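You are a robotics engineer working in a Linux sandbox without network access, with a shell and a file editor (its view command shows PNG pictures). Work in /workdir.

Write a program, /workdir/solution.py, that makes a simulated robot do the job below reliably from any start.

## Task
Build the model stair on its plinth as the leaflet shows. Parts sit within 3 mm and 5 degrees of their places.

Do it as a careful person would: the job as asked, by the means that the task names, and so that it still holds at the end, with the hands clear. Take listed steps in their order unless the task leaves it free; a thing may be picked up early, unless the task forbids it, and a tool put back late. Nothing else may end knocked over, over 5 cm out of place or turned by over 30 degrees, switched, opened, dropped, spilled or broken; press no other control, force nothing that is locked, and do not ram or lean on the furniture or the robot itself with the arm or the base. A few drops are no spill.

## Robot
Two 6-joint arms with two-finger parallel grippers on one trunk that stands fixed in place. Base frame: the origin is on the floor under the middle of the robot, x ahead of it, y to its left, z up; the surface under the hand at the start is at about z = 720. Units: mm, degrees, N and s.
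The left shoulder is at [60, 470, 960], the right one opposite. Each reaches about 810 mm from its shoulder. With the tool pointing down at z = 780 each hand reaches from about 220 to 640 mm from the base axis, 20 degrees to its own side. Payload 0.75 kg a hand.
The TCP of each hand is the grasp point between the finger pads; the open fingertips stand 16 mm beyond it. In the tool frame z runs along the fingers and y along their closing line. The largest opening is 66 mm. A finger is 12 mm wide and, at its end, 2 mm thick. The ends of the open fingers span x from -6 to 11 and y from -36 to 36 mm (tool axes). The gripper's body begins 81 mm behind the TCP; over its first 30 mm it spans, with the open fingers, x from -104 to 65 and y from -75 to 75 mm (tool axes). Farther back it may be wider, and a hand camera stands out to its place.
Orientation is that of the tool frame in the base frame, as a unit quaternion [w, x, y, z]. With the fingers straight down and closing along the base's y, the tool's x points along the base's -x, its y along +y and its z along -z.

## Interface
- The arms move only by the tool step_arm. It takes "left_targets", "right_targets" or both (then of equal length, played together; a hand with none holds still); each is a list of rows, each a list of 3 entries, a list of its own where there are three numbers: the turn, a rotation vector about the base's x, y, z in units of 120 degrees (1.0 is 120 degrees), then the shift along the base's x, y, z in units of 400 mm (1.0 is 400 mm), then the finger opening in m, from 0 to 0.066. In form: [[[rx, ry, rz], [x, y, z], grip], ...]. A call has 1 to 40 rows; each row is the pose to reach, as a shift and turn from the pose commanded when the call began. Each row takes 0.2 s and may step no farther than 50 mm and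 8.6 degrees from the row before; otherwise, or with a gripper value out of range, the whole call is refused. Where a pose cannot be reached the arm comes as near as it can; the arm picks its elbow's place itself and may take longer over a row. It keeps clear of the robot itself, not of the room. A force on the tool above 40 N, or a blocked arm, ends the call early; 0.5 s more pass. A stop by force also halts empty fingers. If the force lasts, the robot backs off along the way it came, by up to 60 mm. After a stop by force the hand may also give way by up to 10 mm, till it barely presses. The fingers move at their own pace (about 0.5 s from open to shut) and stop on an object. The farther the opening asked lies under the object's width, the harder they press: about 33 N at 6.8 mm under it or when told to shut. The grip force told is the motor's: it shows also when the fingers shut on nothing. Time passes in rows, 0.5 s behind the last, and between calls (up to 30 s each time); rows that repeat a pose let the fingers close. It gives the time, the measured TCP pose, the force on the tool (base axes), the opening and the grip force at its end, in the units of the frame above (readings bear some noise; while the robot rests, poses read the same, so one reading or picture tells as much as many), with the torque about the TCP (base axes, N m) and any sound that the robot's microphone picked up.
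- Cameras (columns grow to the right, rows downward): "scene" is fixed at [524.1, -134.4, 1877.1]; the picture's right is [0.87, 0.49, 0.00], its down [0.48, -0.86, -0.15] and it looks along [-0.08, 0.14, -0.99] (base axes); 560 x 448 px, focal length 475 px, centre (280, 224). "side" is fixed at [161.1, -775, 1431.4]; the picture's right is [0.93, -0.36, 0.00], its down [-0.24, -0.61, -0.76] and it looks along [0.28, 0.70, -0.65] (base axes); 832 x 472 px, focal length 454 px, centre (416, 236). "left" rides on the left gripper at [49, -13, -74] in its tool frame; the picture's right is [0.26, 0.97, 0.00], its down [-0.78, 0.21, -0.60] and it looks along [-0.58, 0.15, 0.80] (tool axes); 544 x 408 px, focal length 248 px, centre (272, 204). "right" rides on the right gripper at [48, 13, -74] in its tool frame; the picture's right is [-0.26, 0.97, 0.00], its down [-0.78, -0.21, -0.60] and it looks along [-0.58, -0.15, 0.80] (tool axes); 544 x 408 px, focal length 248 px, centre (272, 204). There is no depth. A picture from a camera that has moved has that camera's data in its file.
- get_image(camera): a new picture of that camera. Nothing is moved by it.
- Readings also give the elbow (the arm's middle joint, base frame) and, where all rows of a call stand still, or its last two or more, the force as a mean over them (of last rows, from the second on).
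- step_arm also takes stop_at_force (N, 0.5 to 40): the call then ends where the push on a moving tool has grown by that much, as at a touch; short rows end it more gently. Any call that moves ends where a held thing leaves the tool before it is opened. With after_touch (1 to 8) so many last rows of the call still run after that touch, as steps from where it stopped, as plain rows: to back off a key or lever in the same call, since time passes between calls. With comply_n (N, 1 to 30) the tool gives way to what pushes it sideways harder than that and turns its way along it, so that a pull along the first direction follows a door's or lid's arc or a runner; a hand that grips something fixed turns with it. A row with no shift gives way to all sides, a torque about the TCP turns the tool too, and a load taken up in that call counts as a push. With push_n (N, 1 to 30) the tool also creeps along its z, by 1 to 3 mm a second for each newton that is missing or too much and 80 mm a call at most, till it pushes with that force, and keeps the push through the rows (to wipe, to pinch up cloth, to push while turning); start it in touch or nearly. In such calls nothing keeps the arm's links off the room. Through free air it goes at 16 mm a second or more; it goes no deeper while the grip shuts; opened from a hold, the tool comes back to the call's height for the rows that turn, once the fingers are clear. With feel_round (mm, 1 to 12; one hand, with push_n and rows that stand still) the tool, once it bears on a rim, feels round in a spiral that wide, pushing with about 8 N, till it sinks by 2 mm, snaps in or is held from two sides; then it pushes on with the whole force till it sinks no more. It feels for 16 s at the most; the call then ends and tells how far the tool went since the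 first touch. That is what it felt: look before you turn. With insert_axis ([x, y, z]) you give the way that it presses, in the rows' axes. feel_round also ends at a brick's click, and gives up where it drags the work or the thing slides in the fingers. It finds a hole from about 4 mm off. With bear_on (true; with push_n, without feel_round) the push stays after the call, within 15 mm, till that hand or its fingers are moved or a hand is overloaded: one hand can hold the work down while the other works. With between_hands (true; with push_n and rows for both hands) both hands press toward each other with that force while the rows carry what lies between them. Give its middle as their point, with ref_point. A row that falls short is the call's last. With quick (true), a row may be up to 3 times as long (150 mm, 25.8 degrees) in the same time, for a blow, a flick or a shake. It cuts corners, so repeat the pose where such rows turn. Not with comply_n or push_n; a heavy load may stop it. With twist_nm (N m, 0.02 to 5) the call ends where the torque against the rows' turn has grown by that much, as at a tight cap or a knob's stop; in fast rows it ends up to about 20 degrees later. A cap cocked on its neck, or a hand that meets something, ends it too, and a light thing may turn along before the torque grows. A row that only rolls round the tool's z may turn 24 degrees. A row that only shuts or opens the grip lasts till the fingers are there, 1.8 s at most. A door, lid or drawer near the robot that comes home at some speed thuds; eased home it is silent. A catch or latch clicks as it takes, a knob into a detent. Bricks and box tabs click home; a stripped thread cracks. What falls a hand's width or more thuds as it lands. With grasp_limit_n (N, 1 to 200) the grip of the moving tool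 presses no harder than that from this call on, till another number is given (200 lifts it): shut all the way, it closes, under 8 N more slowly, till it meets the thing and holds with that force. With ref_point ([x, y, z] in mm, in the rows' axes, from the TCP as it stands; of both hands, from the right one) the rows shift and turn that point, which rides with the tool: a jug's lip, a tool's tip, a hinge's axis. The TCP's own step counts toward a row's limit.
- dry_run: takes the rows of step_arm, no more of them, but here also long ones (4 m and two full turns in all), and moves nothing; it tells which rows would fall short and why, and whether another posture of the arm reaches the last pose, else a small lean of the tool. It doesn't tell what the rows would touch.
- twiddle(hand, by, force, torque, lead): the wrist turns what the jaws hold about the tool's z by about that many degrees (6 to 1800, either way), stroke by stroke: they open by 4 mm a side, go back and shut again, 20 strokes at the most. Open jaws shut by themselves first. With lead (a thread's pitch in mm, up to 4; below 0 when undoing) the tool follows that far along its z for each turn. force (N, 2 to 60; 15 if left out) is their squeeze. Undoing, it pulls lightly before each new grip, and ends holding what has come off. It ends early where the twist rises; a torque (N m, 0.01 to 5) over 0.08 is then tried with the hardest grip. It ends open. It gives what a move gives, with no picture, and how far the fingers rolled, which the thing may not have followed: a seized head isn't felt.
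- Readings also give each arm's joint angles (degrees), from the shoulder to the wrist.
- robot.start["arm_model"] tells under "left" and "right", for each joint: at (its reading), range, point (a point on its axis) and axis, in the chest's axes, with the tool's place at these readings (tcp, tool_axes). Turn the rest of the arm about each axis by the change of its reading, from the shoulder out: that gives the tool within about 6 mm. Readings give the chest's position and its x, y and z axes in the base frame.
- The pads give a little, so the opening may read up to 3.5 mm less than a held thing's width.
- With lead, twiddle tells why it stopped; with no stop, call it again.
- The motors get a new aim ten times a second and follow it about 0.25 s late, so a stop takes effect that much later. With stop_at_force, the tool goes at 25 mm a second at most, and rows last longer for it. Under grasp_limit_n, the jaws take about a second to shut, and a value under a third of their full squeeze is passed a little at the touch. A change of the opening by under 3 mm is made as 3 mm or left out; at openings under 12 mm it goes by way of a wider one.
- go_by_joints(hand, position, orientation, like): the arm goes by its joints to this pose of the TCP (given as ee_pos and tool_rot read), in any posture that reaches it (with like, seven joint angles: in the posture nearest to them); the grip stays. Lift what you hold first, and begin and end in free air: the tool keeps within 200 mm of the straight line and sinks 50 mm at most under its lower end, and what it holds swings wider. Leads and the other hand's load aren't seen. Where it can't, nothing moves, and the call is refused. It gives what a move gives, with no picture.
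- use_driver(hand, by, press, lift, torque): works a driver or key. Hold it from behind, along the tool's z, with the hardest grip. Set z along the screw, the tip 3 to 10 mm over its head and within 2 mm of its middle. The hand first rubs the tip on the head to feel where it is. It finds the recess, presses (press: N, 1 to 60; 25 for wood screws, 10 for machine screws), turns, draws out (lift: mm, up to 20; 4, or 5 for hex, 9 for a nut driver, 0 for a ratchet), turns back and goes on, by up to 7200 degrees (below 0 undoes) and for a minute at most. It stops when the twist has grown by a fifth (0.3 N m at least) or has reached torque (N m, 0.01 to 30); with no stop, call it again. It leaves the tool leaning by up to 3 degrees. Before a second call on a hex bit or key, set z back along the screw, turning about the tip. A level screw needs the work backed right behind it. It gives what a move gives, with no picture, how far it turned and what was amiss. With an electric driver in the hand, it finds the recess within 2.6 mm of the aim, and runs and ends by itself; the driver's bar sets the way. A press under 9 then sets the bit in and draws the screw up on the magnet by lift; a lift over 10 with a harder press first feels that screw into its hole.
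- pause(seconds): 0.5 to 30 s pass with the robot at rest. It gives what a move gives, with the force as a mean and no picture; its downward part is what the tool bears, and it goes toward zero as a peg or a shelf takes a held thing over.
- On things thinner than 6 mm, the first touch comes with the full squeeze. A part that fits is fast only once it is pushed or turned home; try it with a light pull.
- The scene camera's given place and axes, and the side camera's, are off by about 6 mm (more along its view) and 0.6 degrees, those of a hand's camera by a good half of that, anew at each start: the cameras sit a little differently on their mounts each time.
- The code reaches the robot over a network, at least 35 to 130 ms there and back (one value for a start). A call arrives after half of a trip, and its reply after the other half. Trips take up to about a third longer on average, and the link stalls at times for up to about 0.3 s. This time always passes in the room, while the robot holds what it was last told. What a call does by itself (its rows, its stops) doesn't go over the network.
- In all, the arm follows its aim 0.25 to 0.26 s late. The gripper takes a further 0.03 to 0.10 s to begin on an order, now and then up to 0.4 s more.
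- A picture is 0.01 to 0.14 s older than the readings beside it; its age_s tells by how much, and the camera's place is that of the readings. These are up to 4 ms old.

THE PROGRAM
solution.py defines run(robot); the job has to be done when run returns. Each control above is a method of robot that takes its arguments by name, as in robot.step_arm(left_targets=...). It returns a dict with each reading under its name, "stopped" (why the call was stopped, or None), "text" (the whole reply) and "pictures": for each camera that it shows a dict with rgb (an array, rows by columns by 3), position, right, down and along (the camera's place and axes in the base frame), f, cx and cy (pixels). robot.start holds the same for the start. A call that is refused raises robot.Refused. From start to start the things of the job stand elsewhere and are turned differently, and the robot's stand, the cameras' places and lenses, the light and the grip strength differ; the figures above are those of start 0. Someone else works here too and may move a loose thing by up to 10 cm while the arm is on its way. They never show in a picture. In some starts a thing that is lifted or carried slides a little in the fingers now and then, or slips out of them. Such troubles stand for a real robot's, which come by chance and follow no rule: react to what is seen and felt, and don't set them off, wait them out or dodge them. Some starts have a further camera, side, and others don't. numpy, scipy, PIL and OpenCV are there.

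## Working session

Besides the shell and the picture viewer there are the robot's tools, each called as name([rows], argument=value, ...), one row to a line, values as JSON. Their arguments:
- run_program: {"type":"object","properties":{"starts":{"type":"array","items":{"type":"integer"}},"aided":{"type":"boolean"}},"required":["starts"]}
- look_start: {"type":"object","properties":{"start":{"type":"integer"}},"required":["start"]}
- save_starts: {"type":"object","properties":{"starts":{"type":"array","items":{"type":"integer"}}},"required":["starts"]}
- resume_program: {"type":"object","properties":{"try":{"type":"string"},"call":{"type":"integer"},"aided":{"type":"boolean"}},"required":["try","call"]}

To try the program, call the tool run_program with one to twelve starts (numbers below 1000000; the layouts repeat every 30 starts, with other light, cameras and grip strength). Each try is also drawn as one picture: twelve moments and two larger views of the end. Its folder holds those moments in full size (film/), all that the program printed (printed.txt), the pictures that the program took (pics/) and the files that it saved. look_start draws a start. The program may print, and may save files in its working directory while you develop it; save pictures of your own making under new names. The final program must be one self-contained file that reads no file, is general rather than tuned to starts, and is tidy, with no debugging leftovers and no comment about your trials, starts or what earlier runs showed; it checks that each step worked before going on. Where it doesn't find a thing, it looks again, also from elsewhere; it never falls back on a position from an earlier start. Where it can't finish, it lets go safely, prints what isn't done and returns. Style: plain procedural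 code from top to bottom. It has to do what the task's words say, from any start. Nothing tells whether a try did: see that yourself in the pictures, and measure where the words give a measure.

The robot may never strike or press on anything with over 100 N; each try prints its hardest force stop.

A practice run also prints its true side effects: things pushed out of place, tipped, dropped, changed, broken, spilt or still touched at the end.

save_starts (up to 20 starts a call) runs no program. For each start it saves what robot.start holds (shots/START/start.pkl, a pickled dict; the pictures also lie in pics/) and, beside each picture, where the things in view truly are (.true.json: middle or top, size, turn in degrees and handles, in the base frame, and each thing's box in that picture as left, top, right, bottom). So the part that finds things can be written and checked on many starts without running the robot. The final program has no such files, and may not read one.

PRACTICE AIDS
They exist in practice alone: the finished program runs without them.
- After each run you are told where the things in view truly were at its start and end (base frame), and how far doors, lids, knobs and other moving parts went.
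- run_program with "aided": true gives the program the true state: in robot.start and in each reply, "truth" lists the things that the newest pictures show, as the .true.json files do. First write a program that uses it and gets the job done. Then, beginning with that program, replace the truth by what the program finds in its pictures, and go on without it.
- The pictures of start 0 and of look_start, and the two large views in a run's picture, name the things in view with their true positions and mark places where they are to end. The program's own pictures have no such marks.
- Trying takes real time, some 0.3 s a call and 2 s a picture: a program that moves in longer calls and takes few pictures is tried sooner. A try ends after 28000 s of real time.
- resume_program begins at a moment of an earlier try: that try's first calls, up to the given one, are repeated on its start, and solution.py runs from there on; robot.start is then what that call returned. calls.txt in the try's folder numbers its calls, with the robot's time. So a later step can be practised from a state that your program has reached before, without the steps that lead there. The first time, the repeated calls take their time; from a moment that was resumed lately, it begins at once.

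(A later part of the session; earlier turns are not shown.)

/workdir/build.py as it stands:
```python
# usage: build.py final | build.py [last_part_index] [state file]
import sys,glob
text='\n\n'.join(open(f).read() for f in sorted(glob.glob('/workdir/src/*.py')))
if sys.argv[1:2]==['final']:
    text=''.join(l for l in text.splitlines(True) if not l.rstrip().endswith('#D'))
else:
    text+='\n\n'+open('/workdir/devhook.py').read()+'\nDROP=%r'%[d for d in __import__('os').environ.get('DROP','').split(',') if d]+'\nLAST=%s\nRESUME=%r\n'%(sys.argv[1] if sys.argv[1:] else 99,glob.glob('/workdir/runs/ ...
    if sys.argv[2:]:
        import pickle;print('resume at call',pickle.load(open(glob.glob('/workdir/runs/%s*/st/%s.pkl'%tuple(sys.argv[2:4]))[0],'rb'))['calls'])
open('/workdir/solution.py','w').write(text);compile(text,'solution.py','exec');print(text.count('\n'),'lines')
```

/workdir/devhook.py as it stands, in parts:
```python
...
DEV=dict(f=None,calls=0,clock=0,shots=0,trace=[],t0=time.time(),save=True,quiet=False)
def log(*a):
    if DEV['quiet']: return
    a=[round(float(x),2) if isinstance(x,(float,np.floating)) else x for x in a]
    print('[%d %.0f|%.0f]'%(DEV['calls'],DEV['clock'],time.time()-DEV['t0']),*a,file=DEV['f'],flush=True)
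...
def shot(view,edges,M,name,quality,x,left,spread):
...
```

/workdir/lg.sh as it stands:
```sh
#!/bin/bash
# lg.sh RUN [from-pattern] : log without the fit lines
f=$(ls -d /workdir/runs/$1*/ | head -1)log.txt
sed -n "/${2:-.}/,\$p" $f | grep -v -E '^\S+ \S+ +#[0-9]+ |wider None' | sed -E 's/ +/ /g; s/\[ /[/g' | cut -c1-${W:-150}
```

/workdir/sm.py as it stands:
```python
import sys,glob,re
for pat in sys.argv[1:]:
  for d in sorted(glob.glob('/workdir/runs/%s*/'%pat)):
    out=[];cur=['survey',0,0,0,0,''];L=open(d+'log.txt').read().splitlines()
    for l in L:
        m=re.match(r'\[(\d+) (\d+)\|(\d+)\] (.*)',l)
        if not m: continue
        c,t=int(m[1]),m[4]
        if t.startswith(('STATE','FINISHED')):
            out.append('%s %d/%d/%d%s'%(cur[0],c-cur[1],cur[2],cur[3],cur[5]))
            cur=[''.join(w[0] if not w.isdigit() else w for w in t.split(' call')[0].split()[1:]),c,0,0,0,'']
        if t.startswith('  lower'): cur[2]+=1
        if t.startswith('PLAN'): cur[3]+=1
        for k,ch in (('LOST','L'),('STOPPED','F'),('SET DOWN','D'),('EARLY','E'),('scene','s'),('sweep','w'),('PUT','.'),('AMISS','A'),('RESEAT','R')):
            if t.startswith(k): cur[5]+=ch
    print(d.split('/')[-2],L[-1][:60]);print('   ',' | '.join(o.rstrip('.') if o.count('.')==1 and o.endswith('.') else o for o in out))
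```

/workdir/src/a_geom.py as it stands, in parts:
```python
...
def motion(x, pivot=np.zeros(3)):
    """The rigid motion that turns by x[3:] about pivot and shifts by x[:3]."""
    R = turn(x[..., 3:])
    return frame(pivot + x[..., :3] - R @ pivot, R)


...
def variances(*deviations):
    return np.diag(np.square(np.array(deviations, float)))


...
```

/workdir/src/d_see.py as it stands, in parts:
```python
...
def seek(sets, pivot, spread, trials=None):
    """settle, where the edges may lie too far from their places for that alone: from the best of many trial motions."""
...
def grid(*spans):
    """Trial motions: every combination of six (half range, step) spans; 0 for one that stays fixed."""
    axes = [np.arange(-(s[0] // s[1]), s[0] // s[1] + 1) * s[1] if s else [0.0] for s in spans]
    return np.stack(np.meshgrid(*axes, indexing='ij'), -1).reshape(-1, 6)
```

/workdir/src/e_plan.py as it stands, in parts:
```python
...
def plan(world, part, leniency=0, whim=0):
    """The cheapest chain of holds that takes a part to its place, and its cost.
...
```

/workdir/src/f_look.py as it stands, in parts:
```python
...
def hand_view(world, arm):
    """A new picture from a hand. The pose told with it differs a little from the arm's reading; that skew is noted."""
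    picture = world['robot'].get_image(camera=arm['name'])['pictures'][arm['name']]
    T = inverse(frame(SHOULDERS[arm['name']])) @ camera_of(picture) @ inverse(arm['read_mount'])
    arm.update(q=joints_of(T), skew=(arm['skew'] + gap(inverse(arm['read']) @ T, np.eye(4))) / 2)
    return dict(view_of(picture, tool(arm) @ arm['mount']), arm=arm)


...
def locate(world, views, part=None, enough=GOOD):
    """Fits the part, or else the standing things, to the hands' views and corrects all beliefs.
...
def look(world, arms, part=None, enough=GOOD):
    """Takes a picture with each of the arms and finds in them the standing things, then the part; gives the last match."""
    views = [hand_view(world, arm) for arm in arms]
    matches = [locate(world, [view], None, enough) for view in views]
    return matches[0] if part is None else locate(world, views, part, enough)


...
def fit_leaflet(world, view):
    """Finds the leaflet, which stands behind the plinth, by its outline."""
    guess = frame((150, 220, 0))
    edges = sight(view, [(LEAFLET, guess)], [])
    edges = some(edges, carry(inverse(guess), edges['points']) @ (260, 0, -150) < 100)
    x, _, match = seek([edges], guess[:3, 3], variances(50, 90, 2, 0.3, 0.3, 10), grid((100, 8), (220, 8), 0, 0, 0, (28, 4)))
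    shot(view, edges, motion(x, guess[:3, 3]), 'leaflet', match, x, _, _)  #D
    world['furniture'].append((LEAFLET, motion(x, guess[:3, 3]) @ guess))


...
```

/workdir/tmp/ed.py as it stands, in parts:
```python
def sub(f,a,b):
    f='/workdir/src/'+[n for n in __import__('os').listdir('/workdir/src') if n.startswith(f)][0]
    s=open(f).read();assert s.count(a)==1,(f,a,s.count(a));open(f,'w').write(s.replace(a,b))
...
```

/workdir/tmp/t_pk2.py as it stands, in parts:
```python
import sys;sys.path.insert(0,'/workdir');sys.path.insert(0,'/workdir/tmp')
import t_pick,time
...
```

```bash
cd /workdir; sed -n 1580,2042p solution.py
```

```text
        results += [judged(world, views, part, T) for T in leaning_guesses(marked, part['kind'])]
    part['T'] = kept
    return sorted(results, key=lambda entry: -entry[0])


# ---------------------------------------------------------------- handling the parts

IN_HAND = (1, 0.3, 1, 0.8, 1.5, 0.8)


def travel(world, arm, *goals):
    """Takes an arm to the first of these sets of joint angles that it can get to, round whatever is in the way."""
    for berth, goal in [(1, goal) for goal in goals[:3]] + [(berth, goal) for goal in goals[:1] for berth in (0.4, 0.15, 0)]:
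        path = route(world, arm, goal, berth)
        if path is not None:
            arm['sag'], arm['play'] = 0.5 * arm['sag'], 0.8 * arm['play']
            arrived = drive(world, arm, path, 0.2 + 0.6 * berth)
            learn(arm, goal if arrived else arm['q'])
            return arrived
    return False


def park(world, arm):
    return np.abs(arm['q'] - PARK).max() < 8 or travel(world, arm, PARK)


def steer(world, arm, T, within):
    """Brings the tool to T, again and again until the fingertips are within that many mm of their place."""
    for _ in range(3):
        if size(carry(tool(arm), PINCH) - carry(T, PINCH)) < within:
            break
        if not glide(world, arm, T):
            return False
    return True


def back_away(world, arm):
    return glide(world, arm, tool(arm) @ frame(-BACK_OFF[-1] * EZ), pace=0.25)


def let_go(world, part, T):
    """Opens the hand that holds the part, which is then taken to be at T, and draws it back."""
    arm = world['arms'][part['holder']]
    part.update(T=T, holder=None, last=T[:3, 3])
    arm['held'] = None
    set_fingers(world, arm, opening_for(part['width'], 7))
    back_away(world, arm)
    set_fingers(world, arm, opening_for(part['width'], 20))


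def calibrate(world, arm):
    """Looks at the plinth and the racks from several sides until the arm's errors are known."""
    side, good = 1 if arm['name'] == 'left' else -1, 0
    for spot in ((-60, 200, 10), (0, 0, 30), (-60, 200, 10), (0, 280, 20), (0, 60, 20), (-100, 300, 10), (0, 100, 20)):
        points = np.multiply(spot, (1, side, 1)) + np.array(corners_of(-70, 70, -90, 90, 20, 20))
        far, last = ((230, 300), [tool(arm)[:3, 3]]) if good else ((330, 380), [])
        if good < 4 and travel(world, arm, *viewpoints(world, arm, points, far, crosswise=last)):
            good += (look(world, [arm]) or 0) > FAIR
    return park(world, arm) and good > 1


def face(world, points, far, part=None, crosswise=()):
    """Brings an empty hand's camera to where it sees points well from about that far; gives the arm, or None."""
    for arm in sorted(world['arms'].values(), key=lambda arm: size(arm['base'][:3, 3] - points.mean(0))):
        park(world, other_arm(world, arm))
        if travel(world, arm, *viewpoints(world, arm, points, (far, far + 90), part, crosswise)):
            set_fingers(world, arm, WIDEST)
            return arm


def close_up(world, part, crosswise):
    points = carry(part['T'], np.vstack([part['kind']['skin'][::4]] + [part['kind']['feet']] * 6))
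    return face(world, points, 130 + size(np.ptp(points, axis=0)) / 3, part, crosswise)


def steady_view(world, arm):
    """A hand's view, with the camera's frame corrected by the standing things in it."""
    view = hand_view(world, arm)
    locate(world, [view])
    return dict(view, T=tool(arm) @ arm['mount'])


def inspect(world, part, T):
    """Looks closely for the part near the pose T; from several sides if it has moved or fallen, or may lie another way."""
    kind, found, views, loose = part['kind'], [(0, T)], [], 0.5 if len(part['rests']) == 1 else 2
    for again in range(4):
        part['T'] = found[0][1]
        middle, length = carry(part['T'], kind['middle']), part['T'][:3, kind['extent'].argmax()]
        arm = close_up(world, part, [view['T'][:3, 3] for view in views] + [middle + 999 * length])
        if not arm:
            break
        views = views[-1:] + [traced(world, steady_view(world, arm), part, (middle, size(kind['extent']) / 2 + 25))]
        found = candidates(world, views, part, [T for _, T in found[:4]])
        best, part['T'] = found[0]
        rival = any(score > 0.8 * best and unlike(kind, other, part['T']) for score, other in found)
        moved = size(carry(part['T'], kind['middle']) - middle) > 20
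        if best > 0.4 and (again > 1 or not rival) if again else best > 0.25 and not (loose > 1 or rival or moved):
            doubt_part(world, 1.5, 1.5, loose, loose, loose, 2)
            locate(world, views[-1:], part)
            return True
        if best < 0.1 + 0.07 * again:
            break
    part['T'] = None
    return False


def follow_up(world, view, part, near):
    """Looks closely at the two spots where a view from afar makes the part likeliest."""
    found = candidates(world, [traced(world, view, part, near)], part, count=3)
    if not found:
        return False
    scores, poses = map(np.array, zip(*found))
    best = distinct_best(scores, carry(poses, [part['kind']['middle']]), 40, 2)
    return any(inspect(world, part, poses[k]) for k in best if scores[k] > 0.1)


def find(world, part):
    """Finds a loose part: where it was, else by the scene camera, else by looking all over the bench with the hands."""
    if not empty_hands(world):
        return False
    if part['T'] is not None and inspect(world, part, part['T']):
        return True
    for arm in world['arms'].values():
        park(world, arm)
    if follow_up(world, scene_view(world), part, None):
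        return True
    part['rests'] = part['kind']['rests']
    spots = sorted(grid((110, 110), (420, 210), 0, 0, 0, 0)[:, :3] - 50 * EX, key=lambda spot: size(spot - part['last']))
    for spot in [part['last'] * (1, 1, 0.3)] + spots[:9]:
        arm = face(world, spot + np.array(corners_of(-80, 80, -80, 80, 10, 10)), 260)
        if arm and follow_up(world, steady_view(world, arm), part, (spot, 200)):
            return True
    return False


def pinch(world, part, arm, grasp, width, reach):
    """Brings open fingers round the part, looking on the way, and shuts them; tells whether they hold it."""
    if not part['holder']:
        park(world, other_arm(world, arm))
    planned, others = pose_of(world, part), things(world, part)
    slack = next((s for s in (10, 7) if room(carry(planned @ reach, finger_points(width + s))[None], 0, others) > 0.7), 5)
    set_fingers(world, arm, opening_for(width, slack))
    if not travel(world, arm, joints_for(arm, planned @ reach @ frame(-BACK_OFF[-1] * EZ))) or part['T'] is None:
        return False
    doubt_part(world, *(IN_HAND if part['holder'] else (0.5, 0.5, 0.3, 0.5, 0.5, 0.6)))
    for back, within in ((22, 1.5), (12, 1.5), (0, 1.2)):
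        match = look(world, [arm], part, GOOD if back > 12 else FAIR) if back else None
        unseen = match is not None and match < (0.15 if part['racked'] else 0.3)
        part['racked'] &= not unseen
        if unseen or not steer(world, arm, pose_of(world, part) @ reach @ frame(-back * EZ), within) or part['T'] is None:
            back_away(world, arm)
            return False
    pose = pose_of(world, part)
    set_fingers(world, arm, 0)
    part['racked'] = False
    if not max(0.8, width - 4.5) < arm['width'] < width + 2:
        set_fingers(world, arm, opening_for(width, slack))
        back_away(world, arm)
        return False
    slide = gap(inverse(tool(arm)) @ pose, inverse(grasp), PINCH)
    part.update(T=motion(slide * (1, 0, 1, 0, 1, 0), PINCH) @ inverse(grasp), holder=arm['name'], width=width)
    arm['held'] = part
    return True


def take(world, part, hold):
    """Picks the part up or takes it from the other hand."""
    arm, grasp, width, reach, pose = hold
    giver, given = world['arms'].get(part['holder']), part.get('width')
    if giver:
        if not (park(world, arm) and part['holder'] and travel(world, giver, joints_for(giver, pose @ inverse(part['T'])))):
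            return False
        doubt_part(world, *IN_HAND)
        look(world, [giver], part, FAIR)
    rise = 0 if giver else way_out(world, part)[0][2, 3] - part['T'][2, 3]
    if not pinch(world, part, arm, grasp, width, reach):
        return False
    if giver:
        giver['held'] = None
        set_fingers(world, giver, opening_for(given, 12))
        back_away(world, giver)
    else:
        glide(world, arm, frame(rise * EZ) @ tool(arm), 0.15)
    if part['holder']:
        doubt_part(world, *IN_HAND)
        match = look(world, [arm], part)
    return part['holder'] is not None


def set_down(world, part):
    """Lays the held part on a free spot of the bench."""
    arm, pose = world['arms'][part['holder']], resting_place(world, part)
    if pose is None:
        return False
    goal = pose @ inverse(part['T'])
    park(world, other_arm(world, arm))
    there = part['holder'] and travel(world, arm, joints_for(arm, frame(40 * EZ) @ goal))
    if not (there and follow(world, arm, [frame(-2 * EZ) @ goal], 0.1)):
        return False
    let_go(world, part, pose)
    part['rests'] = part['kind']['rests']
    return True


def short_of(world, part, eyes, goal, enough):
    """Looks how far each of the held part's feet is from where it is at goal."""
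    world['doubt'] += BEARING[part['holder']]
    match = locate(world, [hand_view(world, eye) for eye in eyes], part, enough) or 0
    return carry(pose_of(world, part) - goal, part['kind']['feet'])


def line_up(world, part, eyes, above, goal, enough, attempt):
    """Moves the held part to goal again and again, at times afresh from above, until it is seen to hang just there."""
    aside = np.zeros(3)
    for step in range(8):
        poses = [above] * (step % 3 == 2) + [frame(aside) @ goal]
        if not follow(world, eyes[0], poses @ inverse(part['T']), 0.06):
            return False
        offsets = short_of(world, part, eyes, goal, enough)
        if size(offsets[:, :2]).max() < 0.75 + 0.1 * attempt and offsets[:, 2].max() < 2.5:
            return True
        aside = np.clip(aside - 0.3 * offsets.mean(0), -1, 1)
    return False


def lower_in(world, part, eyes, above, goal, enough, attempt):
    """Lowers the held part from above to goal a step at a time. It gives up on a rim; further in it stirs the part about.

    A snug part is first brought back against the stair, which deflects a hand sideways. Later attempts aim a little aside."""
    arm, snug, stuck = eyes[0], part['kind']['snug'], 0
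    aside = CHANCE.normal(size=3) * (1, 1 - snug, 0) * min(0.3 * attempt, 1.2)
    aside += snug * np.array([1 if arm['name'] == 'right' else -1, -0.9, 0])
    drop, mouth = goal[2, 3] - part['place'][2, 3], above[2, 3] - goal[2, 3] - 7
    _, out, height = carry(pose_of(world, part) - goal, part['kind']['feet']).max(0)
    for _ in range(16):
        tucking = snug and out > 1.6 and height > 6.5
        if stuck > (0 if tucking or height > mouth + 0.5 else 3):
            break
        level = height + 0.5 if tucking else max(height - (8 if height < mouth else 7), -2)
        star = carry(spin(EZ, CHANCE.uniform(0, 360) + 144 * np.arange(6)), (0.4 + 0.7 * stuck) * EX)
        spots = aside + level * EZ + np.vstack([star[:6 * (stuck > 1 and not snug)], np.zeros(3)])
        if not follow(world, arm, frame(spots) @ goal @ inverse(part['T']), 0.06):
            return False
        before, (_, out, height) = height, short_of(world, part, eyes, goal, enough).max(0)
        if height < 2.5 + max(stuck * (1 - 0.3 * snug) - drop, 0):
            return True
        stuck = 0 if height < before - 3 or (tucking and out < 1.6) else stuck + 1 + snug * stuck
    return False


def seated(world, part, eyes):
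    """Looks whether a part that was let go sits in its place; where that isn't clear, again from other sides."""
    kind = part['kind']
    corner_play = 2.5 if kind['snug'] or kind['dropped'] else 6
    for enough in (0.5, 0.45, 0.35):
        part['T'] = part['place']
        doubt_part(world, 0.6, 0.6, 1, 0.7, 0.7, 0.7)
        match = (look(world, eyes, part) if eyes else None) or 0
        off = gap(part['T'], part['place'], carry(part['place'], kind['middle']))
        farthest = size(carry(part['T'] - part['place'], kind['form']['corners'])).max()
        if match > enough and size(off[:3]) < 2.2 and size(off[3:]) < 3.5 and farthest < corner_play:
            part['T'] = part['place']
            return True
        part['racked'] = bool(match > 0.5)
        if enough > 0.35:
            eyes = [arm for arm in [close_up(world, part, [tool(eye)[:3, 3] for eye in eyes[-1:]])] if arm]
    if not part['racked']:
        part.update(T=None, rests=kind['rests'], last=part['place'][:3, 3])
    return False


def work_home(world, part, above, goal, margin, attempts):
    """Takes the held part from that margin over the pose above down to goal, watched by the other hand, and lets go there."""
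    arm = world['arms'][part['holder']]
    watcher, posts = other_arm(world, arm), watch_post(world, part, above, goal)
    set_fingers(world, watcher, WIDEST)
    eyes = [arm, watcher] if travel(world, watcher, *posts) else [arm]
    if not part['holder']:
        return False
    doubt_part(world, *IN_HAND)
    for attempt in attempts:
        for pose in (frame(margin * EZ) @ above, above):
            match = look(world, eyes, part) or 0
            if match < 0.3 or not glide(world, arm, pose @ inverse(part['T']), 0.1):
                return False
        bring_down = line_up if part['kind']['dropped'] else lower_in
        if bring_down(world, part, eyes, above, goal, min(match - 0.1, GOOD), attempt):
            let_go(world, part, part['place'])
            return seated(world, part, eyes)
        if not (part['holder'] and follow(world, arm, [frame(1.4 * margin * EZ) @ above @ inverse(part['T'])], 0.1)):
            break
    return False


def put(world, part, leniency, tries):
    """Brings the held part to its place and sets it in; tells whether it sits there."""
    arm, kind = world['arms'][part['holder']], part['kind']
    widths = np.full(len(kind['turns']), part['width'])
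    costs, ways = place_costs(world, arm, part, kind['turns'] @ inverse(part['T']), widths, leniency + 2)
    part['T'] = part['T'] @ inverse(kind['turns'][costs.argmin()])
    first, above, goal = [part['place'] @ pose for pose in kind['ways'][ways[costs.argmin()]][1]]
    park(world, other_arm(world, arm))
    if not (part['holder'] and travel(world, arm, joints_for(arm, first @ inverse(part['T'])))):
        return False
    done = work_home(world, part, above, goal, 7, range(tries, tries + 6))
    if part['holder']:
        glide(world, arm, first @ inverse(part['T']))
    return done


def reseat(world, part):
    """Pinches a part that is a little out of its place and works it home without taking it out."""
    kind, arms, goal = part['kind'], list(world['arms'].values()), part['place'] @ part['kind']['ways'][0][1][2]
    above = frame(np.clip(carry(part['T'] - goal, kind['feet'])[:, 2].max() + 2, 3, 12) * EZ) @ goal
    costs = [stance_costs(world, arm, part, kind['grasps'], kind['widths'], [above, goal, part['T']], 7, 1.5) for arm in arms]
    costs = costs + kind['costs'] + CHANCE.uniform(0, 0.5, len(kind['costs']))
    side, best = np.unravel_index(costs.argmin(), costs.shape)
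    grasp = kind['grasps'][best]
    if costs.min() == np.inf or not pinch(world, part, arms[side], grasp, kind['widths'][best], grasp):
        return False
    done = work_home(world, part, above, goal, 1, range(4))
    if part['holder']:
        let_go(world, part, pose_of(world, part))
        return seated(world, part, [])
    return done


def empty_hands(world):
    for arm in world['arms'].values():
        any(set_down(world, arm['held']) for _ in range(3) if arm['held'])
    return not any(arm['held'] for arm in world['arms'].values())


def rake(world, part):
    """Herds a part that no hand can get at to a handier spot with the handrail's tip; tells whether that may go on."""
    stick = next(other for other in world['parts'] if other['name'] == 'handrail')
    shift = None if stick is part or stick['done'] else handy_shift(world, part)
    if shift is None or not find(world, stick) or easiest_pick(world, stick, 0)[1] == np.inf:
        return False
    hold, poses = raking(world, part, stick, shift)
    arm = hold[0]
    if take(world, stick, hold) and poses is not None and travel(world, arm, joints_for(arm, poses[0] @ inverse(stick['T']))):
        doubt_part(world, *IN_HAND)
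        look(world, [arm], stick)
        if stick['holder'] and follow(world, arm, poses @ inverse(stick['T']), 0.3):
            part.update(T=frame(shift) @ part['T'], last=part['T'][:3, 3] + shift, rests=part['kind']['rests'])
    return find(world, part)


def mend(world, latest):
    """Looks whether the parts set before the latest are still in their places, and sees to those that aren't."""
    views = [steady_view(world, arm) for arm in world['arms'].values()]
    earlier = [part for part in world['parts'] if part['done'] and part is not latest]
    for part in [part for part in earlier if any(amiss(world, view, part) for view in views)]:
        if empty_hands(world):
            part['done'] = False
            part['done'] = seated(world, part, []) or any(reseat(world, part) for _ in range(3) if part['T'] is not None)


def choose_among_twins(world, part):
    """Of the loose parts that are just like this one, gives it the one that is easiest to bring."""
    twins = [p for p in world['parts'] if p['kind'] is part['kind'] and not (p['done'] or p['racked'] or p['T'] is None)]
    if len(twins) > 1:
        best = min(twins, key=lambda twin: plan(without(world, twin), dict(twin, place=part['place']))[1])
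        for key in ('T', 'last', 'rests'):
            part[key], best[key] = best[key], part[key]


def next_part(world):
    return next((part for part in world['parts'] if not part['done']), None)


def build_in(world, part):
    """Works at getting the next part into its place until another one is next; tells whether it came to that."""
    choose_among_twins(world, part)
    setbacks = 0
    while setbacks < 9 and part is next_part(world):
        if not (part['holder'] or part['racked'] or find(world, part)):
            setbacks += 4
            continue
        for leniency in (0, 1.5, 3):
            holds, cost = plan(world, part, leniency, min(setbacks, 3))
            if holds:
                break
        if not (holds or part['holder']):
            part['racked'] = False
            setbacks += 3
            rake(world, part)
        elif not holds or (part['holder'] and int(setbacks) in (3, 6)):
            setbacks += 1 if set_down(world, part) else 3
        elif part['holder'] and len(holds) == 1:
            part['done'] = put(world, part, leniency, int(setbacks))
            setbacks += 1
            mend(world, part)
        else:
            setbacks += 0.125 if take(world, part, holds[bool(part['holder'])]) else 1
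    return part is not next_part(world)


def clear_early(world, part):
    """Moves a loose part to a handier spot if the stair would be in the way of picking it up when its turn comes."""
    turn_comes = [p['name'] for p in world['parts']].index(part['name'])
    later = dict(world, parts=[dict(p, T=p['place']) for p in world['parts'][:turn_comes]] + world['parts'][turn_comes:])
    for leniency in (0, 0, 1.5, 1.5, 3, 3):
        if part['T'] is not None and easiest_pick(later, part, 0)[1] < max(6, easiest_pick(world, part, 1.5)[1] + 3):
            return
        if find(world, part):
            hold, cost = easiest_pick(world, part, leniency)
            if cost < easiest_pick(later, part, 0)[1] - 3:
                take(world, part, hold)
                empty_hands(world)
            elif easiest_pick(world, part, 3)[1] == np.inf and not rake(world, part):
                return


def survey(world):
    """Parks the arms, finds the bench and the loose parts, and calibrates both arms."""
    for arm in world['arms'].values():
        fit_mount(world['robot'].start, arm)
        set_aim(world, arm, world['robot'].start)
        drive(world, arm, [PARK], 0.8)
    if not any(fit_bench(world) for _ in range(3)):
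        return False
    view = scene_view(world)
    fit_leaflet(world, view)
    for part in 2 * world['parts']:
        if part['T'] is None:
            found = candidates(world, [traced(world, view, part)], part, count=3)
            part['T'] = found[0][1] if found and found[0][0] > 0.22 else None
    return all([calibrate(world, arm) for arm in world['arms'].values()])


def new_world(robot):
    errors = np.zeros(54)
    arms = {name: new_arm(robot.start, name, errors, slice(24 * k, 24 * k + 24)) for k, name in enumerate(SHOULDERS)}
    return dict(robot=robot, errors=errors, doubt=block_diag(ARM_DOUBT, ARM_DOUBT, np.eye(6)), parts=parts_list(),
                arms=arms, fixed=[(form, np.eye(4)) for form in [PLINTH] + RACKS])


def build(world):
    """Builds the parts in, in the leaflet's order, going back to any that comes out of its place meanwhile."""
    for turn_now in range(len(world['parts']) + 6):
        for part in world['parts'][-3:] if turn_now in (0, 2) else ():
            clear_early(world, part)
        if not (next_part(world) and empty_hands(world) and build_in(world, next_part(world))):
            break


def finish(world):
    empty_hands(world)
    for arm in world['arms'].values():
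        park(world, arm)


def run(robot):
    world = new_world(robot)
    for stage in (build, finish) if survey(world) else ():
        try:
            stage(world)
        except robot.Refused as refusal:
            print(f'The robot refused a move: {refusal}')
    missing = [part['name'] for part in world['parts'] if not part['done']]
    print('Not done: ' + ', '.join(missing) if missing else 'The stair is built.')
```

```bash
cd /workdir; cat > tmp/unused.py <<'EOF'
import ast,re,sys
src=open('/workdir/solution.py').read(); tree=ast.parse(src)
names=[n.id for n in ast.walk(tree) if isinstance(n,ast.Name) and isinstance(n.ctx,ast.Load)]
for node in tree.body:
    if isinstance(node,ast.FunctionDef):
        if node.name not in names and node.name!='run': print('unused function',node.name)
        loads={n.id for n in ast.walk(node) if isinstance(n,ast.Name) and isinstance(n.ctx,ast.Load)}
        stores={n.id for n in ast.walk(node) if isinstance(n,ast.Name) and isinstance(n.ctx,ast.Store)}
        args={a.arg for a in node.args.args}
        for s in (stores|args)-loads-{'_'}: print(node.name,'unused',s)
    elif isinstance(node,ast.Assign):
        for n in ast.walk(node):
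            if isinstance(n,ast.Name) and isinstance(n.ctx,ast.Store) and n.id not in names: print('unused global',n.id)
    elif isinstance(node,(ast.Import,ast.ImportFrom)):
        for a in node.names:
            if (a.asname or a.name) not in names: print('unused import',a.name)
for i,l in enumerate(src.splitlines(),1):
    if len(l)>128: print('long',i,len(l))
    if re.search(r'\b(log|DEV|shot|open\(|pickle|truth|DROP)\b',l): print('dev?',i,l)
keys=set(re.findall(r"\[['\"](\w+)['\"]\]",src))|set(re.findall(r"get\('(\w+)'",src))
for k in sorted(set(re.findall(r"[(, ](\w+)=(?!=)",src))-keys): print('kw',k,end='; ')
EOF
python3 tmp/unused.py; echo; grep -n '#D' src/*.py; cat tmp/ed.py; cat devhook.py
```

```text
fit_leaflet unused match
take unused match
short_of unused match
build_in unused cost
kw M; kw R; kw axis; kw borderMode; kw borderType; kw but; kw camera; kw count; kw crosswise; kw cuts; kw enough; kw guesses; kw hand; kw holes; kw indexing; kw indices; kw interpolation; kw keepdims; kw key; kw lathes; kw left; kw leniency; kw like; kw limit; kw load; kw mean; kw more; kw near; kw orientation; kw p; kw pace; kw part; kw pivot; kw return_index; kw return_predecessors; kw screens; kw size; kw spacing; kw start; kw step; kw trials; kw weights; kw whim; 
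src/a_geom.py:2:import os; os.environ["OMP_NUM_THREADS"] = os.environ["OPENBLAS_NUM_THREADS"] = "1"  #D
src/b_arm.py:130:            log('LOST', part['name'], arm['width'], (tool(arm) @ part['T'])[:3, 3])  #D
src/b_arm.py:146:    log('aim set', name, arm['aim'], arm['q'] - arm['aim'])  #D
src/b_arm.py:174:        DEV['batch'] = batch  #D
src/b_arm.py:178:            log('STOPPED', arm['name'], reply['stopped'], reply[arm['name'] + '_ft_force'], arm['width'])  #D
src/f_look.py:66:    shot(view, edges, motion(x, pivot), part and part['name'], match, x - mean, left, spread)  #D
src/f_look.py:99:        if wider: log('   wider', part and part['name'], best[0], match, gap(M, np.eye(4), pivot))  #D
src/f_look.py:152:    log('  posts', np.array(blurs))  #D
src/f_look.py:162:    log('mount', arm['name'], x, match)  #D
src/f_look.py:181:        shot(edges['view'], edges, motion(x), 'bench', match, x, _, spread)  #D
src/f_look.py:198:    shot(view, edges, motion(x, guess[:3, 3]), 'leaflet', match, x, _, _)  #D
src/g_job.py:10:        log('travel', arm['name'], goal.round(0), berth, None if path is None else len(path))  #D
src/g_job.py:55:    log('calibrated', arm['name'], good, arm['errors'])  #D
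src/g_job.py:91:        keep_view(world, views, part, found)  #D
src/g_job.py:108:    keep_view(world, [view], part, found)  #D
src/g_job.py:124:    log('scene', part['name'])  #D
src/g_job.py:130:        log('sweep', part['name'], spot)  #D
src/g_job.py:154:    log('  seen', part['name'], gap(pose_of(world, part), planned))  #D
src/g_job.py:157:    log('  closed', arm['width'], 'for', width, 'tool moved', gap(tool(arm), pose @ reach))  #D
src/g_job.py:190:        log('  in hand', match, gap(part['T'], inverse(grasp), PINCH), arm['width'])  #D
src/g_job.py:197:    log('SET DOWN', part['name'], None if pose is None else (pose[:3, 3], turn_of(pose)))  #D
src/g_job.py:214:    log('  lower', *DEV.pop('step', (0, 0)), match, 'h', carry(pose_of(world, part) - part['place'], part['kind']['feet'])[:, 2].max(), 'off', gap(pose_of(world, part), part['place']), 'F', DEV['trace'][-len(eyes) - 1][3][part['holder'] + '_ft_force'])  #D
src/g_job.py:250:        DEV['step'] = stuck, level  #D
src/g_job.py:268:        log('PUT', part['name'], match, off)  #D
src/g_job.py:292:            log('  at', match, gap(pose_of(world, part), part['place']))  #D
src/g_job.py:327:    log('RESEAT', part['name'], costs.min(), arms[side]['name'], desc(kind['grasps'][best]))  #D
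src/g_job.py:352:    log('RAKE', part['name'], shift, arm['name'], desc(hold[1], hold[3]), None if poses is None else len(poses))  #D
src/g_job.py:366:        log('AMISS', part['name'])  #D
src/g_job.py:397:        log('PLAN', part['name'], setbacks, leniency, cost, holds and ' -> '.join(h[0]['name'] + ' ' + desc(h[1], h[3]) for h in holds))  #D
src/g_job.py:422:            log('EARLY', part['name'], leniency, cost, easiest_pick(later, part, 0)[1], hold[0]['name'], desc(hold[1], hold[3]))  #D
src/g_job.py:444:            log('survey', part['name'], np.array([f[0] for f in found]), found and (found[0][1][:3, 3], turn_of(found[0][1])))  #D
def sub(f,a,b):
    f='/workdir/src/'+[n for n in __import__('os').listdir('/workdir/src') if n.startswith(f)][0]
    s=open(f).read();assert s.count(a)==1,(f,a,s.count(a));open(f,'w').write(s.replace(a,b))
def between(f,a,b,new):
    f='/workdir/src/'+[n for n in __import__('os').listdir('/workdir/src') if n.startswith(f)][0]
    s=open(f).read();i=s.index(a);j=s.index(b,i) if b else len(s);open(f,'w').write(s[:i]+new+s[j:])
# development helpers (not part of the final program)
import pickle,time,os
from PIL import Image
np.set_printoptions(precision=2,suppress=True,linewidth=200)
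DEV=dict(f=None,calls=0,clock=0,shots=0,trace=[],t0=time.time(),save=True,quiet=False)
def log(*a):
    if DEV['quiet']: return
    a=[round(float(x),2) if isinstance(x,(float,np.floating)) else x for x in a]
    print('[%d %.0f|%.0f]'%(DEV['calls'],DEV['clock'],time.time()-DEV['t0']),*a,file=DEV['f'],flush=True)
def trace(*a): DEV['trace'].append((DEV['calls'],)+a)
def overlay(view,sets,scale=2,crop=None,M=None):
    im=cv2.resize(np.ascontiguousarray(view['rgb']),None,fx=scale,fy=scale,interpolation=cv2.INTER_CUBIC)
    for e in sets:
        if not len(e['points']): continue
        e=dict(e,view=view)
        px,across,off,match,con=cross_sections(e,np.eye(4) if M is None else M,3)
        pl,m=peaks_of(off,match,con); g=(m*np.exp(-.5*(pl/.8)**2)).max(1)
        for p,gg,su in zip(px,g,e['sure']):
            q=(p+.5)*scale-.5
            if np.abs(q).max()<5000: cv2.circle(im,(int(q[0]*16),int(q[1]*16)),14 if su else 9,((0,255,0) if su else (0,200,255)) if gg>.3 else (255,0,255) if su else (255,150,0),-1,cv2.LINE_AA,4)
    if crop: im=im[int(crop[1]*scale):int(crop[3]*scale),int(crop[0]*scale):int(crop[2]*scale)]
    return im
def shot(view,edges,M,name,quality,x,left,spread):
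    if DEV['quiet']: return
    DEV['shots']+=1;n=DEV['shots'];who=view['arm']['name'] if 'arm' in view else 'scene'
    log('   #%d'%n,who,name,'n',len(edges['points']),'q',quality,'x',x,'sd',np.sqrt(np.diag(left)).round(2))
    if DEV['save']:
        os.makedirs('dbg',exist_ok=True)
        pickle.dump(dict(png=cv2.imencode('.jpg',view['rgb'],[cv2.IMWRITE_JPEG_QUALITY,96,cv2.IMWRITE_JPEG_SAMPLING_FACTOR,cv2.IMWRITE_JPEG_SAMPLING_FACTOR_444])[1],f=view['f'],centre=view['centre'],T=view['T'],M=M,name=name,who=who,q=quality,
            poses=DEV['poses']() if 'poses' in DEV else None,
            edges={k:(v.astype(np.float32) if v.dtype==float else v) for k,v in edges.items() if k!='view'}),open('dbg/%d.pkl'%n,'wb'))
class Proxy:
    def __init__(s,r): s.r=r;s.start=r.start;s.Refused=r.Refused
    def __getattr__(s,n):
        def f(**k):
            DEV['calls']+=1;o=getattr(s.r,n)(**k);DEV['clock']=o.get('clock',DEV['clock'])
            if n=='get_image': DEV['truth']=o.get('truth')
            r={a:b for a,b in o.items() if a not in('pictures','text') and not a.startswith('chest')}
            r['cams']={c:{a:b for a,b in p.items() if a!='rgb'} for c,p in (o.get('pictures') or {}).items()} if n=='get_image' else None
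            w=DEV.get('world');trace(n,k if n!='step_arm' else {a:len(b) if isinstance(b,list) else b for a,b in k.items()},r,DEV.pop('batch',None),w and {a['name']:(a['held'] and a['held']['name']) for a in w['arms'].values()})
            return o
        return f
def keep_state(world,tag):
    w={k:v for k,v in world.items() if k not in('robot','fixed','furniture','parts','arms')}
    w['parts']=[{k:v for k,v in p.items() if k not in('kind','place')} for p in world['parts']]
    w['arms']={n:dict(a,held=a['held'] and a['held']['name']) for n,a in world['arms'].items()}
    w['leaflet']=world['furniture'][2][1];w['calls']=DEV['calls']
    os.makedirs('st',exist_ok=True);pickle.dump(w,open('st/%s.pkl'%tag.replace(' ','_'),'wb'));pickle.dump(DEV['trace'],open('trace.pkl','wb'))
    log('STATE',tag,'call',DEV['calls'])
def load_state(world,path):
    w=pickle.load(open(path,'rb'))
    for p,s in zip(world['parts'],w.pop('parts')): p.update(s)
    arms=w.pop('arms');leaf=w.pop('leaflet');DEV['calls']=w.pop('calls');world.update(w)
    for n,a in arms.items():
        a.setdefault('skew',np.zeros(6));a.setdefault('read',links_of(a['q'])[2]);a['errors']=world['errors'][a['span']];a['held']=next((p for p in world['parts'] if p['name']==a['held']),None)
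    world['arms']=arms;world['furniture']=[(BENCH_TOP,np.eye(4)),(STAND,world['base']),(LEAFLET,leaf)]
_new_world,_survey,_build_in,_run=new_world,survey,build_in,run
NAMES=['plain string','bored string']+['%s %d'%(n,k) for n in('riser','tread') for k in(1,2,3,4)]+['short post','tall post']+['spindle %d'%k for k in(1,2,3,4)]+['handrail','lower cap','upper cap']
class Enough(Exception): pass
def new_world(robot):
    DEV['f']=open('log.txt','w');DEV['t0']=time.time()
    if RESUME:
        world=dict(parts=parts_list(),fixed=[(f,np.eye(4)) for f in [PLINTH]+RACKS]);load_state(world,RESUME)
    else: world=_new_world(robot)
    world['robot']=Proxy(robot);DEV['world']=world
    DEV['poses']=lambda:{p['name']:(pose_of(world,p),p['done'],p['holder']) for p in world['parts'] if p['T'] is not None}|{n:(tool(a),a['width'],a['q']) for n,a in world['arms'].items()}
    return world
def survey(world):
    ok=bool(RESUME) or _survey(world)
    for p in world['parts']: p['racked']&='UNRACK' not in DROP
    return ok
def build_in(world,part):
    keep_state(world,part['name'])
    if NAMES.index(part['name'])>LAST: raise Enough
    ok=_build_in(world,part)
    if not ok and DROP and part['name'][-6:]!='string':
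        log('GIVEN UP',part['name']);empty_hands(world);world['parts'].remove(part)
        return True
    return ok
def run(robot):
    try: _run(robot);log('FINISHED',[p['name'] for p in DEV['world']['parts'] if not p['done']])
    except Enough: pass
    finally: pickle.dump(DEV['trace'],open('trace.pkl','wb'))
def desc(g,r=None): return ('LEAN %.0f '%size(turn_of(inverse(g)@r)) if r is not None and size(turn_of(inverse(g)@r))>1 else '')+'at %s dir %s cl %s'%(carry(g,[PAD,0,13]).round(0),g[:3,2].round(1),g[:3,1].round(0))
def keep_view(world,views,part,found):
    if DEV['quiet']: return
    DEV['views']=DEV.get('views',0)+1;n=DEV['views'];k=part['kind']
    log('inspect' if 'colour' in views[0] else 'afar','V%d'%n,part['name'],np.array([f[0] for f in found[:6]]),found and turn_of(found[0][1]).round(0),found and carry(found[0][1],k['middle']).round(0),'TRUE',DEV.get('truth') and [carry(world['base'],t['centre']).round(0) for t in DEV['truth'] if part['name'].split()[0] in t['name'] or part['name'].split()[-1] in t['name']])
    if DEV['save']:
        os.makedirs('vw',exist_ok=True);v=views[-1]
        pickle.dump(dict(png=cv2.imencode('.png',v['rgb'])[1],f=v['f'],centre=v['centre'],T=v['T'],who=v['arm']['name'] if 'arm' in v else 'scene',name=part['name'],poses=DEV['poses'](),found=found,pair=len(views),truth=DEV.get('truth'),nrests=len(part['rests'])),open('vw/%d.pkl'%n,'wb'))
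_send,_take=send,take
def take(world,part,hold):
    ok=_take(world,part,hold)
    if ok and part['name'] not in DEV.setdefault('dropped',set()) and any(part['name'].startswith(d) for d in DROP):
        DEV['dropped'].add(part['name']);DEV['fuse']=np.random.default_rng().uniform(0.05,1.05)
    return ok
def send(world,arm,aims):
    if DEV.get('fuse') and arm['held'] and len(aims)>9:
        n=max(1,int(min(DEV.pop('fuse'),1)*len(aims)));_send(world,arm,aims[:n]);log('INJECT',n,len(aims))
        for g in (0.066,0): world['robot'].step_arm(**{arm['name']+'_targets':[[[0,0,0],[0,0,0],g]]*3})
        return _send(world,arm,aims[n:] or aims[-1:])
    return _send(world,arm,aims)
```

```bash
cd /workdir; cp -r src old/v10; python3 - <<'EOF'
import sys; sys.path.insert(0,'/workdir/tmp')
from ed import *
sub('f',"    x, _, match = seek([edges], guess[:3, 3], variances(50, 90, 2, 0.3, 0.3, 10), grid((100, 8), (220, 8), 0, 0, 0, (28, 4)))\n",
 "    x = seek([edges], guess[:3, 3], variances(50, 90, 2, 0.3, 0.3, 10), grid((100, 8), (220, 8), 0, 0, 0, (28, 4)))[0]\n")
sub('f',"    shot(view, edges, motion(x, guess[:3, 3]), 'leaflet', match, x, _, _)  #D\n","")
sub('g',"        match = look(world, [arm], part)\n        log('  in hand', match,","        look(world, [arm], part)\n        log('  in hand',")
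sub('g',"    match = locate(world, [hand_view(world, eye) for eye in eyes], part, enough) or 0\n","    locate(world, [hand_view(world, eye) for eye in eyes], part, enough)\n")
sub('g',"*DEV.pop('step', (0, 0)), match, 'h'","*DEV.pop('step', (0, 0)), 0, 'h'")
sub('g',"            holds, cost = plan(world, part, leniency, min(setbacks, 3))\n","            holds = plan(world, part, leniency, min(setbacks, 3))[0]\n")
sub('g',"setbacks, leniency, cost, holds and","setbacks, leniency, 0, holds and")
EOF
python3 build.py final; python3 tmp/unused.py | grep -v '^kw'; python3 sm.py 046 | head -40
```

```text
2042 lines
046_start101 [958 1812|1865] FINISHED []
    survey 25/0/0 | ps 31/2/2 | bs 32/2/2 | r1 42/5/2 | r2 42/5/2 | r3 44/5/2 | r4 75/6/3 | t1 110/17/3 | t2 48/1/3 | t3 59/3/3 | t4 50/1/3 | sp 35/3/2 | tp 35/3/2 | s1 49/5/2 | s2 37/3/2 | s3 36/3/2 | s4 65/10/2 | h 69/7/3 | lc 34/1/2 | uc 40/2/2
046_start102 [1102 2038|1861] FINISHED []
    survey 36/0/0swE | ps 33/2/2 | bs 71/2/4 | r1 46/5/2 | r2 44/5/2 | r3 43/5/2 | r4 74/6/3 | t1 37/2/2 | t2 35/1/2 | t3 67/6/3 | t4 63/5/3 | sp 56/3/3 | tp 37/3/2 | s1 60/4/3 | s2 39/3/2 | s3 40/3/2 | s4 40/3/2 | h 195/34/4 | lc 46/3/2 | uc 40/1/2
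046_start103 [919 1685|1750] FINISHED []
    survey 24/0/0 | ps 33/2/2 | bs 36/3/2 | r1 42/4/2 | r2 43/4/2 | r3 42/4/2 | r4 63/5/3 | t1 58/4/3 | t2 53/3/3 | t3 51/2/3 | t4 53/2/3 | sp 36/3/2 | tp 37/3/2 | s1 99/11/2.A.. | s2 38/3/2 | s3 36/3/2 | s4 40/4/2 | h 62/5/3 | lc 34/1/2 | uc 39/2/2
046_start107 [879 1735|1768] FINISHED []
    survey 24/0/0 | ps 33/2/2 | bs 37/3/2 | r1 46/5/2 | r2 43/5/2 | r3 46/6/2 | r4 39/4/2 | t1 69/1/4 | t2 47/1/3 | t3 59/3/3 | t4 48/1/3 | sp 51/2/3 | tp 38/3/2 | s1 38/3/2 | s2 44/5/2 | s3 36/3/2 | s4 38/3/2 | h 50/6/2 | lc 53/1/3 | uc 40/2/2
046_start109 [934 1738|1792] FINISHED []
    survey 24/0/0 | ps 46/4/2 | bs 52/3/3 | r1 46/6/2 | r2 44/5/2 | r3 40/4/2 | r4 42/5/2 | t1 68/3/4 | t2 35/2/2 | t3 64/5/3 | t4 35/1/2 | sp 57/3/3 | tp 37/3/2 | s1 67/8/2 | s2 55/6/2 | s3 50/7/2 | s4 37/3/2 | h 58/4/3 | lc 35/1/2 | uc 42/2/2
046_start110 [924 1702|1780] FINISHED []
    survey 25/0/0 | ps 34/3/2 | bs 46/4/2 | r1 45/5/2 | r2 41/4/2 | r3 44/5/2 | r4 45/6/2 | t1 52/2/3 | t2 108/17/3 | t3 49/1/3 | t4 56/2/3 | sp 50/2/3 | tp 38/3/2 | s1 37/3/2 | s2 59/6/2 | s3 36/3/2 | s4 36/3/2 | h 49/6/2 | lc 38/1/2 | uc 36/1/2
046_start116 [925 1771|1767] FINISHED []
    survey 27/0/0E | ps 34/2/2 | bs 29/1/2 | r1 43/4/2 | r2 52/6/2 | r3 40/4/2 | r4 52/5/2 | t1 77/4/4 | t2 71/4/4 | t3 54/3/3 | t4 50/2/3 | sp 55/3/3 | tp 39/3/2 | s1 41/3/2 | s2 37/3/2 | s3 36/3/2 | s4 42/5/2 | h 70/6/3 | lc 39/2/2 | uc 37/1/2
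046_start119 [1009 1881|1817] FINISHED []
    survey 24/0/0 | ps 46/4/2 | bs 73/6/3 | r1 41/5/2 | r2 44/5/2 | r3 40/4/2 | r4 63/7/2 | t1 71/1/4 | t2 76/1/4.A.. | t3 55/2/3 | t4 91/9/4.... | sp 54/3/3 | tp 38/3/2 | s1 46/4/2 | s2 39/3/2 | s3 36/2/2 | s4 40/4/2 | h 50/5/2 | lc 41/2/2 | uc 41/1/2
046_start96 [899 1692|1787] FINISHED []
    survey 24/0/0 | ps 32/2/2 | bs 51/3/3 | r1 39/4/2 | r2 40/4/2 | r3 40/4/2 | r4 41/5/2 | t1 63/9/2 | t2 103/20/2 | t3 61/4/3 | t4 36/2/2 | sp 54/3/3 | tp 37/3/2 | s1 39/3/2 | s2 38/3/2 | s3 39/3/2 | s4 44/5/2 | h 47/5/2 | lc 35/2/2 | uc 36/1/2
046_start97 [943 1815|1719] FINISHED []
    survey 27/0/0 | ps 31/2/2 | bs 66/6/2 | r1 39/4/2 | r2 58/5/3 | r3 62/5/3 | r4 74/7/3 | t1 34/1/2 | t2 77/8/3 | t3 51/1/3 | t4 61/4/3 | sp 33/2/2 | tp 37/3/2 | s1 37/3/2 | s2 38/3/2 | s3 40/4/2 | s4 39/3/2 | h 63/5/3 | lc 37/1/2 | uc 39/1/2s
046_start98 [940 1738|1656] FINISHED []
    survey 28/0/0 | ps 47/4/2 | bs 70/2/4 | r1 57/7/2 | r2 44/5/2 | r3 58/7/2 | r4 65/5/3 | t1 36/1/2 | t2 35/2/2 | t3 34/1/2 | t4 54/1/3 | sp 71/6/3 | tp 37/3/2 | s1 59/3/3 | s2 41/4/2 | s3 39/3/2 | s4 38/3/2 | h 50/6/2 | lc 34/1/2 | uc 43/3/2
046_start99 [933 1802|1739] FINISHED []
    survey 25/0/0 | ps 51/5/2 | bs 68/5/3 | r1 44/5/2 | r2 42/5/2 | r3 55/6/2 | r4 40/4/2 | t1 42/3/2 | t2 74/2/4 | t3 56/3/3 | t4 32/1/2 | sp 59/4/3 | tp 37/3/2 | s1 46/3/2.A.. | s2 35/3/2 | s3 41/4/2 | s4 40/3/2 | h 68/6/3 | lc 37/1/2 | uc 41/2/2
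```

```bash
cd /workdir; cat f.sh; X="travel|wider|posts|seen|closed" ./f.sh 046_start102 "handrail" "lower cap" | grep -v '#' | cut -c1-200 | head -90
```

```text
#!/bin/bash
# f.sh RUN from to
W=${W:-150} /workdir/lg.sh $1 "STATE $2" | grep -v -E "${X:-travel|seen|closed|sweep|wider|in hand}" | sed "/STATE ${3:-xx}/q" | sed 's/^\[\([0-9]*\) [0-9|]*\]/\1/; s/ F \[.*//'
821 STATE handrail call 821
825 inspect V9 handrail [0.66 0.66 0.65 0.41 0.29 0.29] [-0. -0. 3.] [-130. -63. 9.] TRUE None
825 PLAN handrail 0 0 10.12 left at [0. 91. 6.] dir [0. -0.3 -0.9] cl [-1. 0. -0.]
840 in hand 0.79 [1.26 0.03 -0.36 0.22 0.67 -0.03] 15.2
840 PLAN handrail 0.12 0 4.14 left at [0. 93. 5.] dir [-0. -0.3 -0.9] cl [-1. 0. 0.]
845 at 0.66 [0.94 0.34 69.42 1.09 0.07 0.18]
848 at 0.64 [-1.69 -0.79 55.01 -0.02 -0.18 -0.16]
852 lower 0 36.52 0.61 h 35.33 off [0.58 -0.29 35.21 0.07 -0.04 -0.17]
855 lower 0 27.33 0.63 h 29.82 off [-0.43 -0.46 29.22 -0.35 0.01 -0.06]
858 lower 0 21.82 0.65 h 19.7 off [0.1 0.32 19.16 0.31 -0.07 -0.03]
861 lower 0 11.7 0.64 h 18.42 off [1.89 -0.91 17.15 -0.74 0.27 0.34]
864 lower 1 10.42 0.66 h 16.5 off [0.17 -0.45 16.14 -0.21 -0.29 -0.05]
867 lower 2 8.5 0.66 h 16.91 off [-0.07 -0.13 16.58 -0.19 -0.59 -0.08]
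870 lower 3 8.91 0.65 h 17.92 off [0.06 -0.98 16.78 -0.66 -0.18 0.14]
873 at 0.64 [-1.31 0.41 53.66 0.34 0.27 0.02]
876 at 0.64 [-0.29 0.81 52.66 0.14 0.31 -0.06]
880 lower 0 42.19 0.62 h 37.52 off [0.21 0.65 37.3 0.12 0.46 0.02]
883 lower 0 29.52 0.63 h 32.95 off [-0.44 0.38 32.88 -0.04 -0.41 -0.2 ]
886 lower 0 24.95 0.66 h 20.91 off [0.14 0.37 20.53 0.22 0.32 -0.09]
889 lower 0 12.91 0.66 h 17.95 off [-0.23 -0.16 17.09 -0.5 -0.07 0.16]
892 lower 1 9.95 0.65 h 18.22 off [-0.01 -0.29 17.25 -0.56 -0.04 0.14]
895 lower 2 10.22 0.69 h 16.88 off [-1.44 -0.88 16.68 -0.12 -0.51 -0.08]
899 lower 3 8.88 0.65 h 17.88 off [1.34 -0.46 16.92 -0.56 -0.51 0.04]
902 at 0.64 [-1.09 0.02 52.76 0.13 0.28 0.02]
905 at 0.63 [-1.38 0.16 48.95 0.28 0.25 -0.02]
909 lower 0 39.68 0.63 h 36.18 off [-2.34 -0.34 36.17 -0. 0.2 -0.28]
912 lower 0 28.18 0.63 h 34.16 off [-1.85 2.9 29.63 -2.66 0.44 -0.27]
915 lower 1 26.16 0.65 h 21.76 off [-0.54 2.97 21.53 0.13 0.17 -0.29]
918 lower 0 13.76 0.68 h 17.51 off [-1.7 0.19 16.48 -0.6 0.17 -0.21]
921 lower 0 9.51 0.66 h 17.37 off [0.53 -0.24 16.35 -0.59 -0.17 0.27]
924 lower 1 9.37 0.68 h 18.34 off [-1.38 -0.54 16.74 -0.93 -0.08 -0.02]
927 lower 2 10.34 0.69 h 16.3 off [-1.48 -0.16 15.83 -0.27 -0.09 -0.03]
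931 lower 3 8.3 0.68 h 17.84 off [-0.8 -0.15 16.43 -0.82 -0.25 -0.06]
934 at 0.63 [-2.06 1.41 42.34 0.66 0.78 -0.15]
937 at 0.63 [-0.71 0.48 45.65 0.55 0.57 0.09]
941 lower 0 28.36 0.66 h 23.49 off [-0.61 -0.81 22.49 0.57 0.74 -0.2 ]
944 lower 0 15.49 0.65 h 18.05 off [0.34 -0.03 17.92 0.08 -0.17 0.02]
947 lower 0 10.05 0.66 h 17.21 off [0.49 -0.95 16.18 -0.6 0.35 0.09]
950 lower 1 9.21 0.67 h 16.23 off [0.35 -0.78 15.86 -0.22 -0.02 -0.16]
954 lower 2 8.23 0.69 h 15.86 off [-1.6 -1.54 15.13 -0.42 -0.06 -0.3 ]
958 lower 3 7.86 0.66 h 17.07 off [1.03 -2.53 16.16 -0.53 -0.2 -0.09]
961 at 0.62 [-2.18 1.87 38.56 0.88 1.61 -0.23]
963 PLAN handrail 1.12 0 8.13 left at [0. 93. 5.] dir [-0. -0.3 -0.9] cl [-1. -0. 0.] -> right at [1. -42. 8.] dir [1. 0.2 0. ] cl [-0. 0.
981 in hand 0.73 [-0.98 -0.23 -0.7 -0.57 0.32 0.15] 15.8
981 PLAN handrail 1.25 0 0.59 right at [2. -43. 8.] dir [1. 0.2 0. ] cl [0. -0. -1.]
987 at 0.75 [1.08 -0.25 68.98 -0.2 -0.21 -0.1 ]
990 at 0.76 [0.12 0.08 51.38 -0.26 0.15 -0.24]
994 lower 0 39.36 0.77 h 39.56 off [-0.82 0.48 39.45 -0.06 -0.01 0.11]
997 lower 0 32.56 0.77 h 32.97 off [-0.55 0.53 32.8 -0.1 -0. 0.08]
1000 lower 0 24.97 0.76 h 24.99 off [-1.16 -0.21 24.69 -0.17 -0.06 0.15]
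1003 lower 0 16.99 0.78 h 17.42 off [-0.2 1.35 17.16 0.16 0.02 0.11]
1006 lower 0 9.42 0.77 h 10.6 off [-1.1 0.31 10.38 -0.13 -0.12 0.14]
1009 lower 0 2.6 0.79 h 1.74 off [-0.07 -0.7 1.25 -0.28 0.18 0.07]
1014 PUT handrail 0.76 [0.51 -0.29 0.13 0.03 0.6 -0.26]
1016 STATE lower cap call 1016
```

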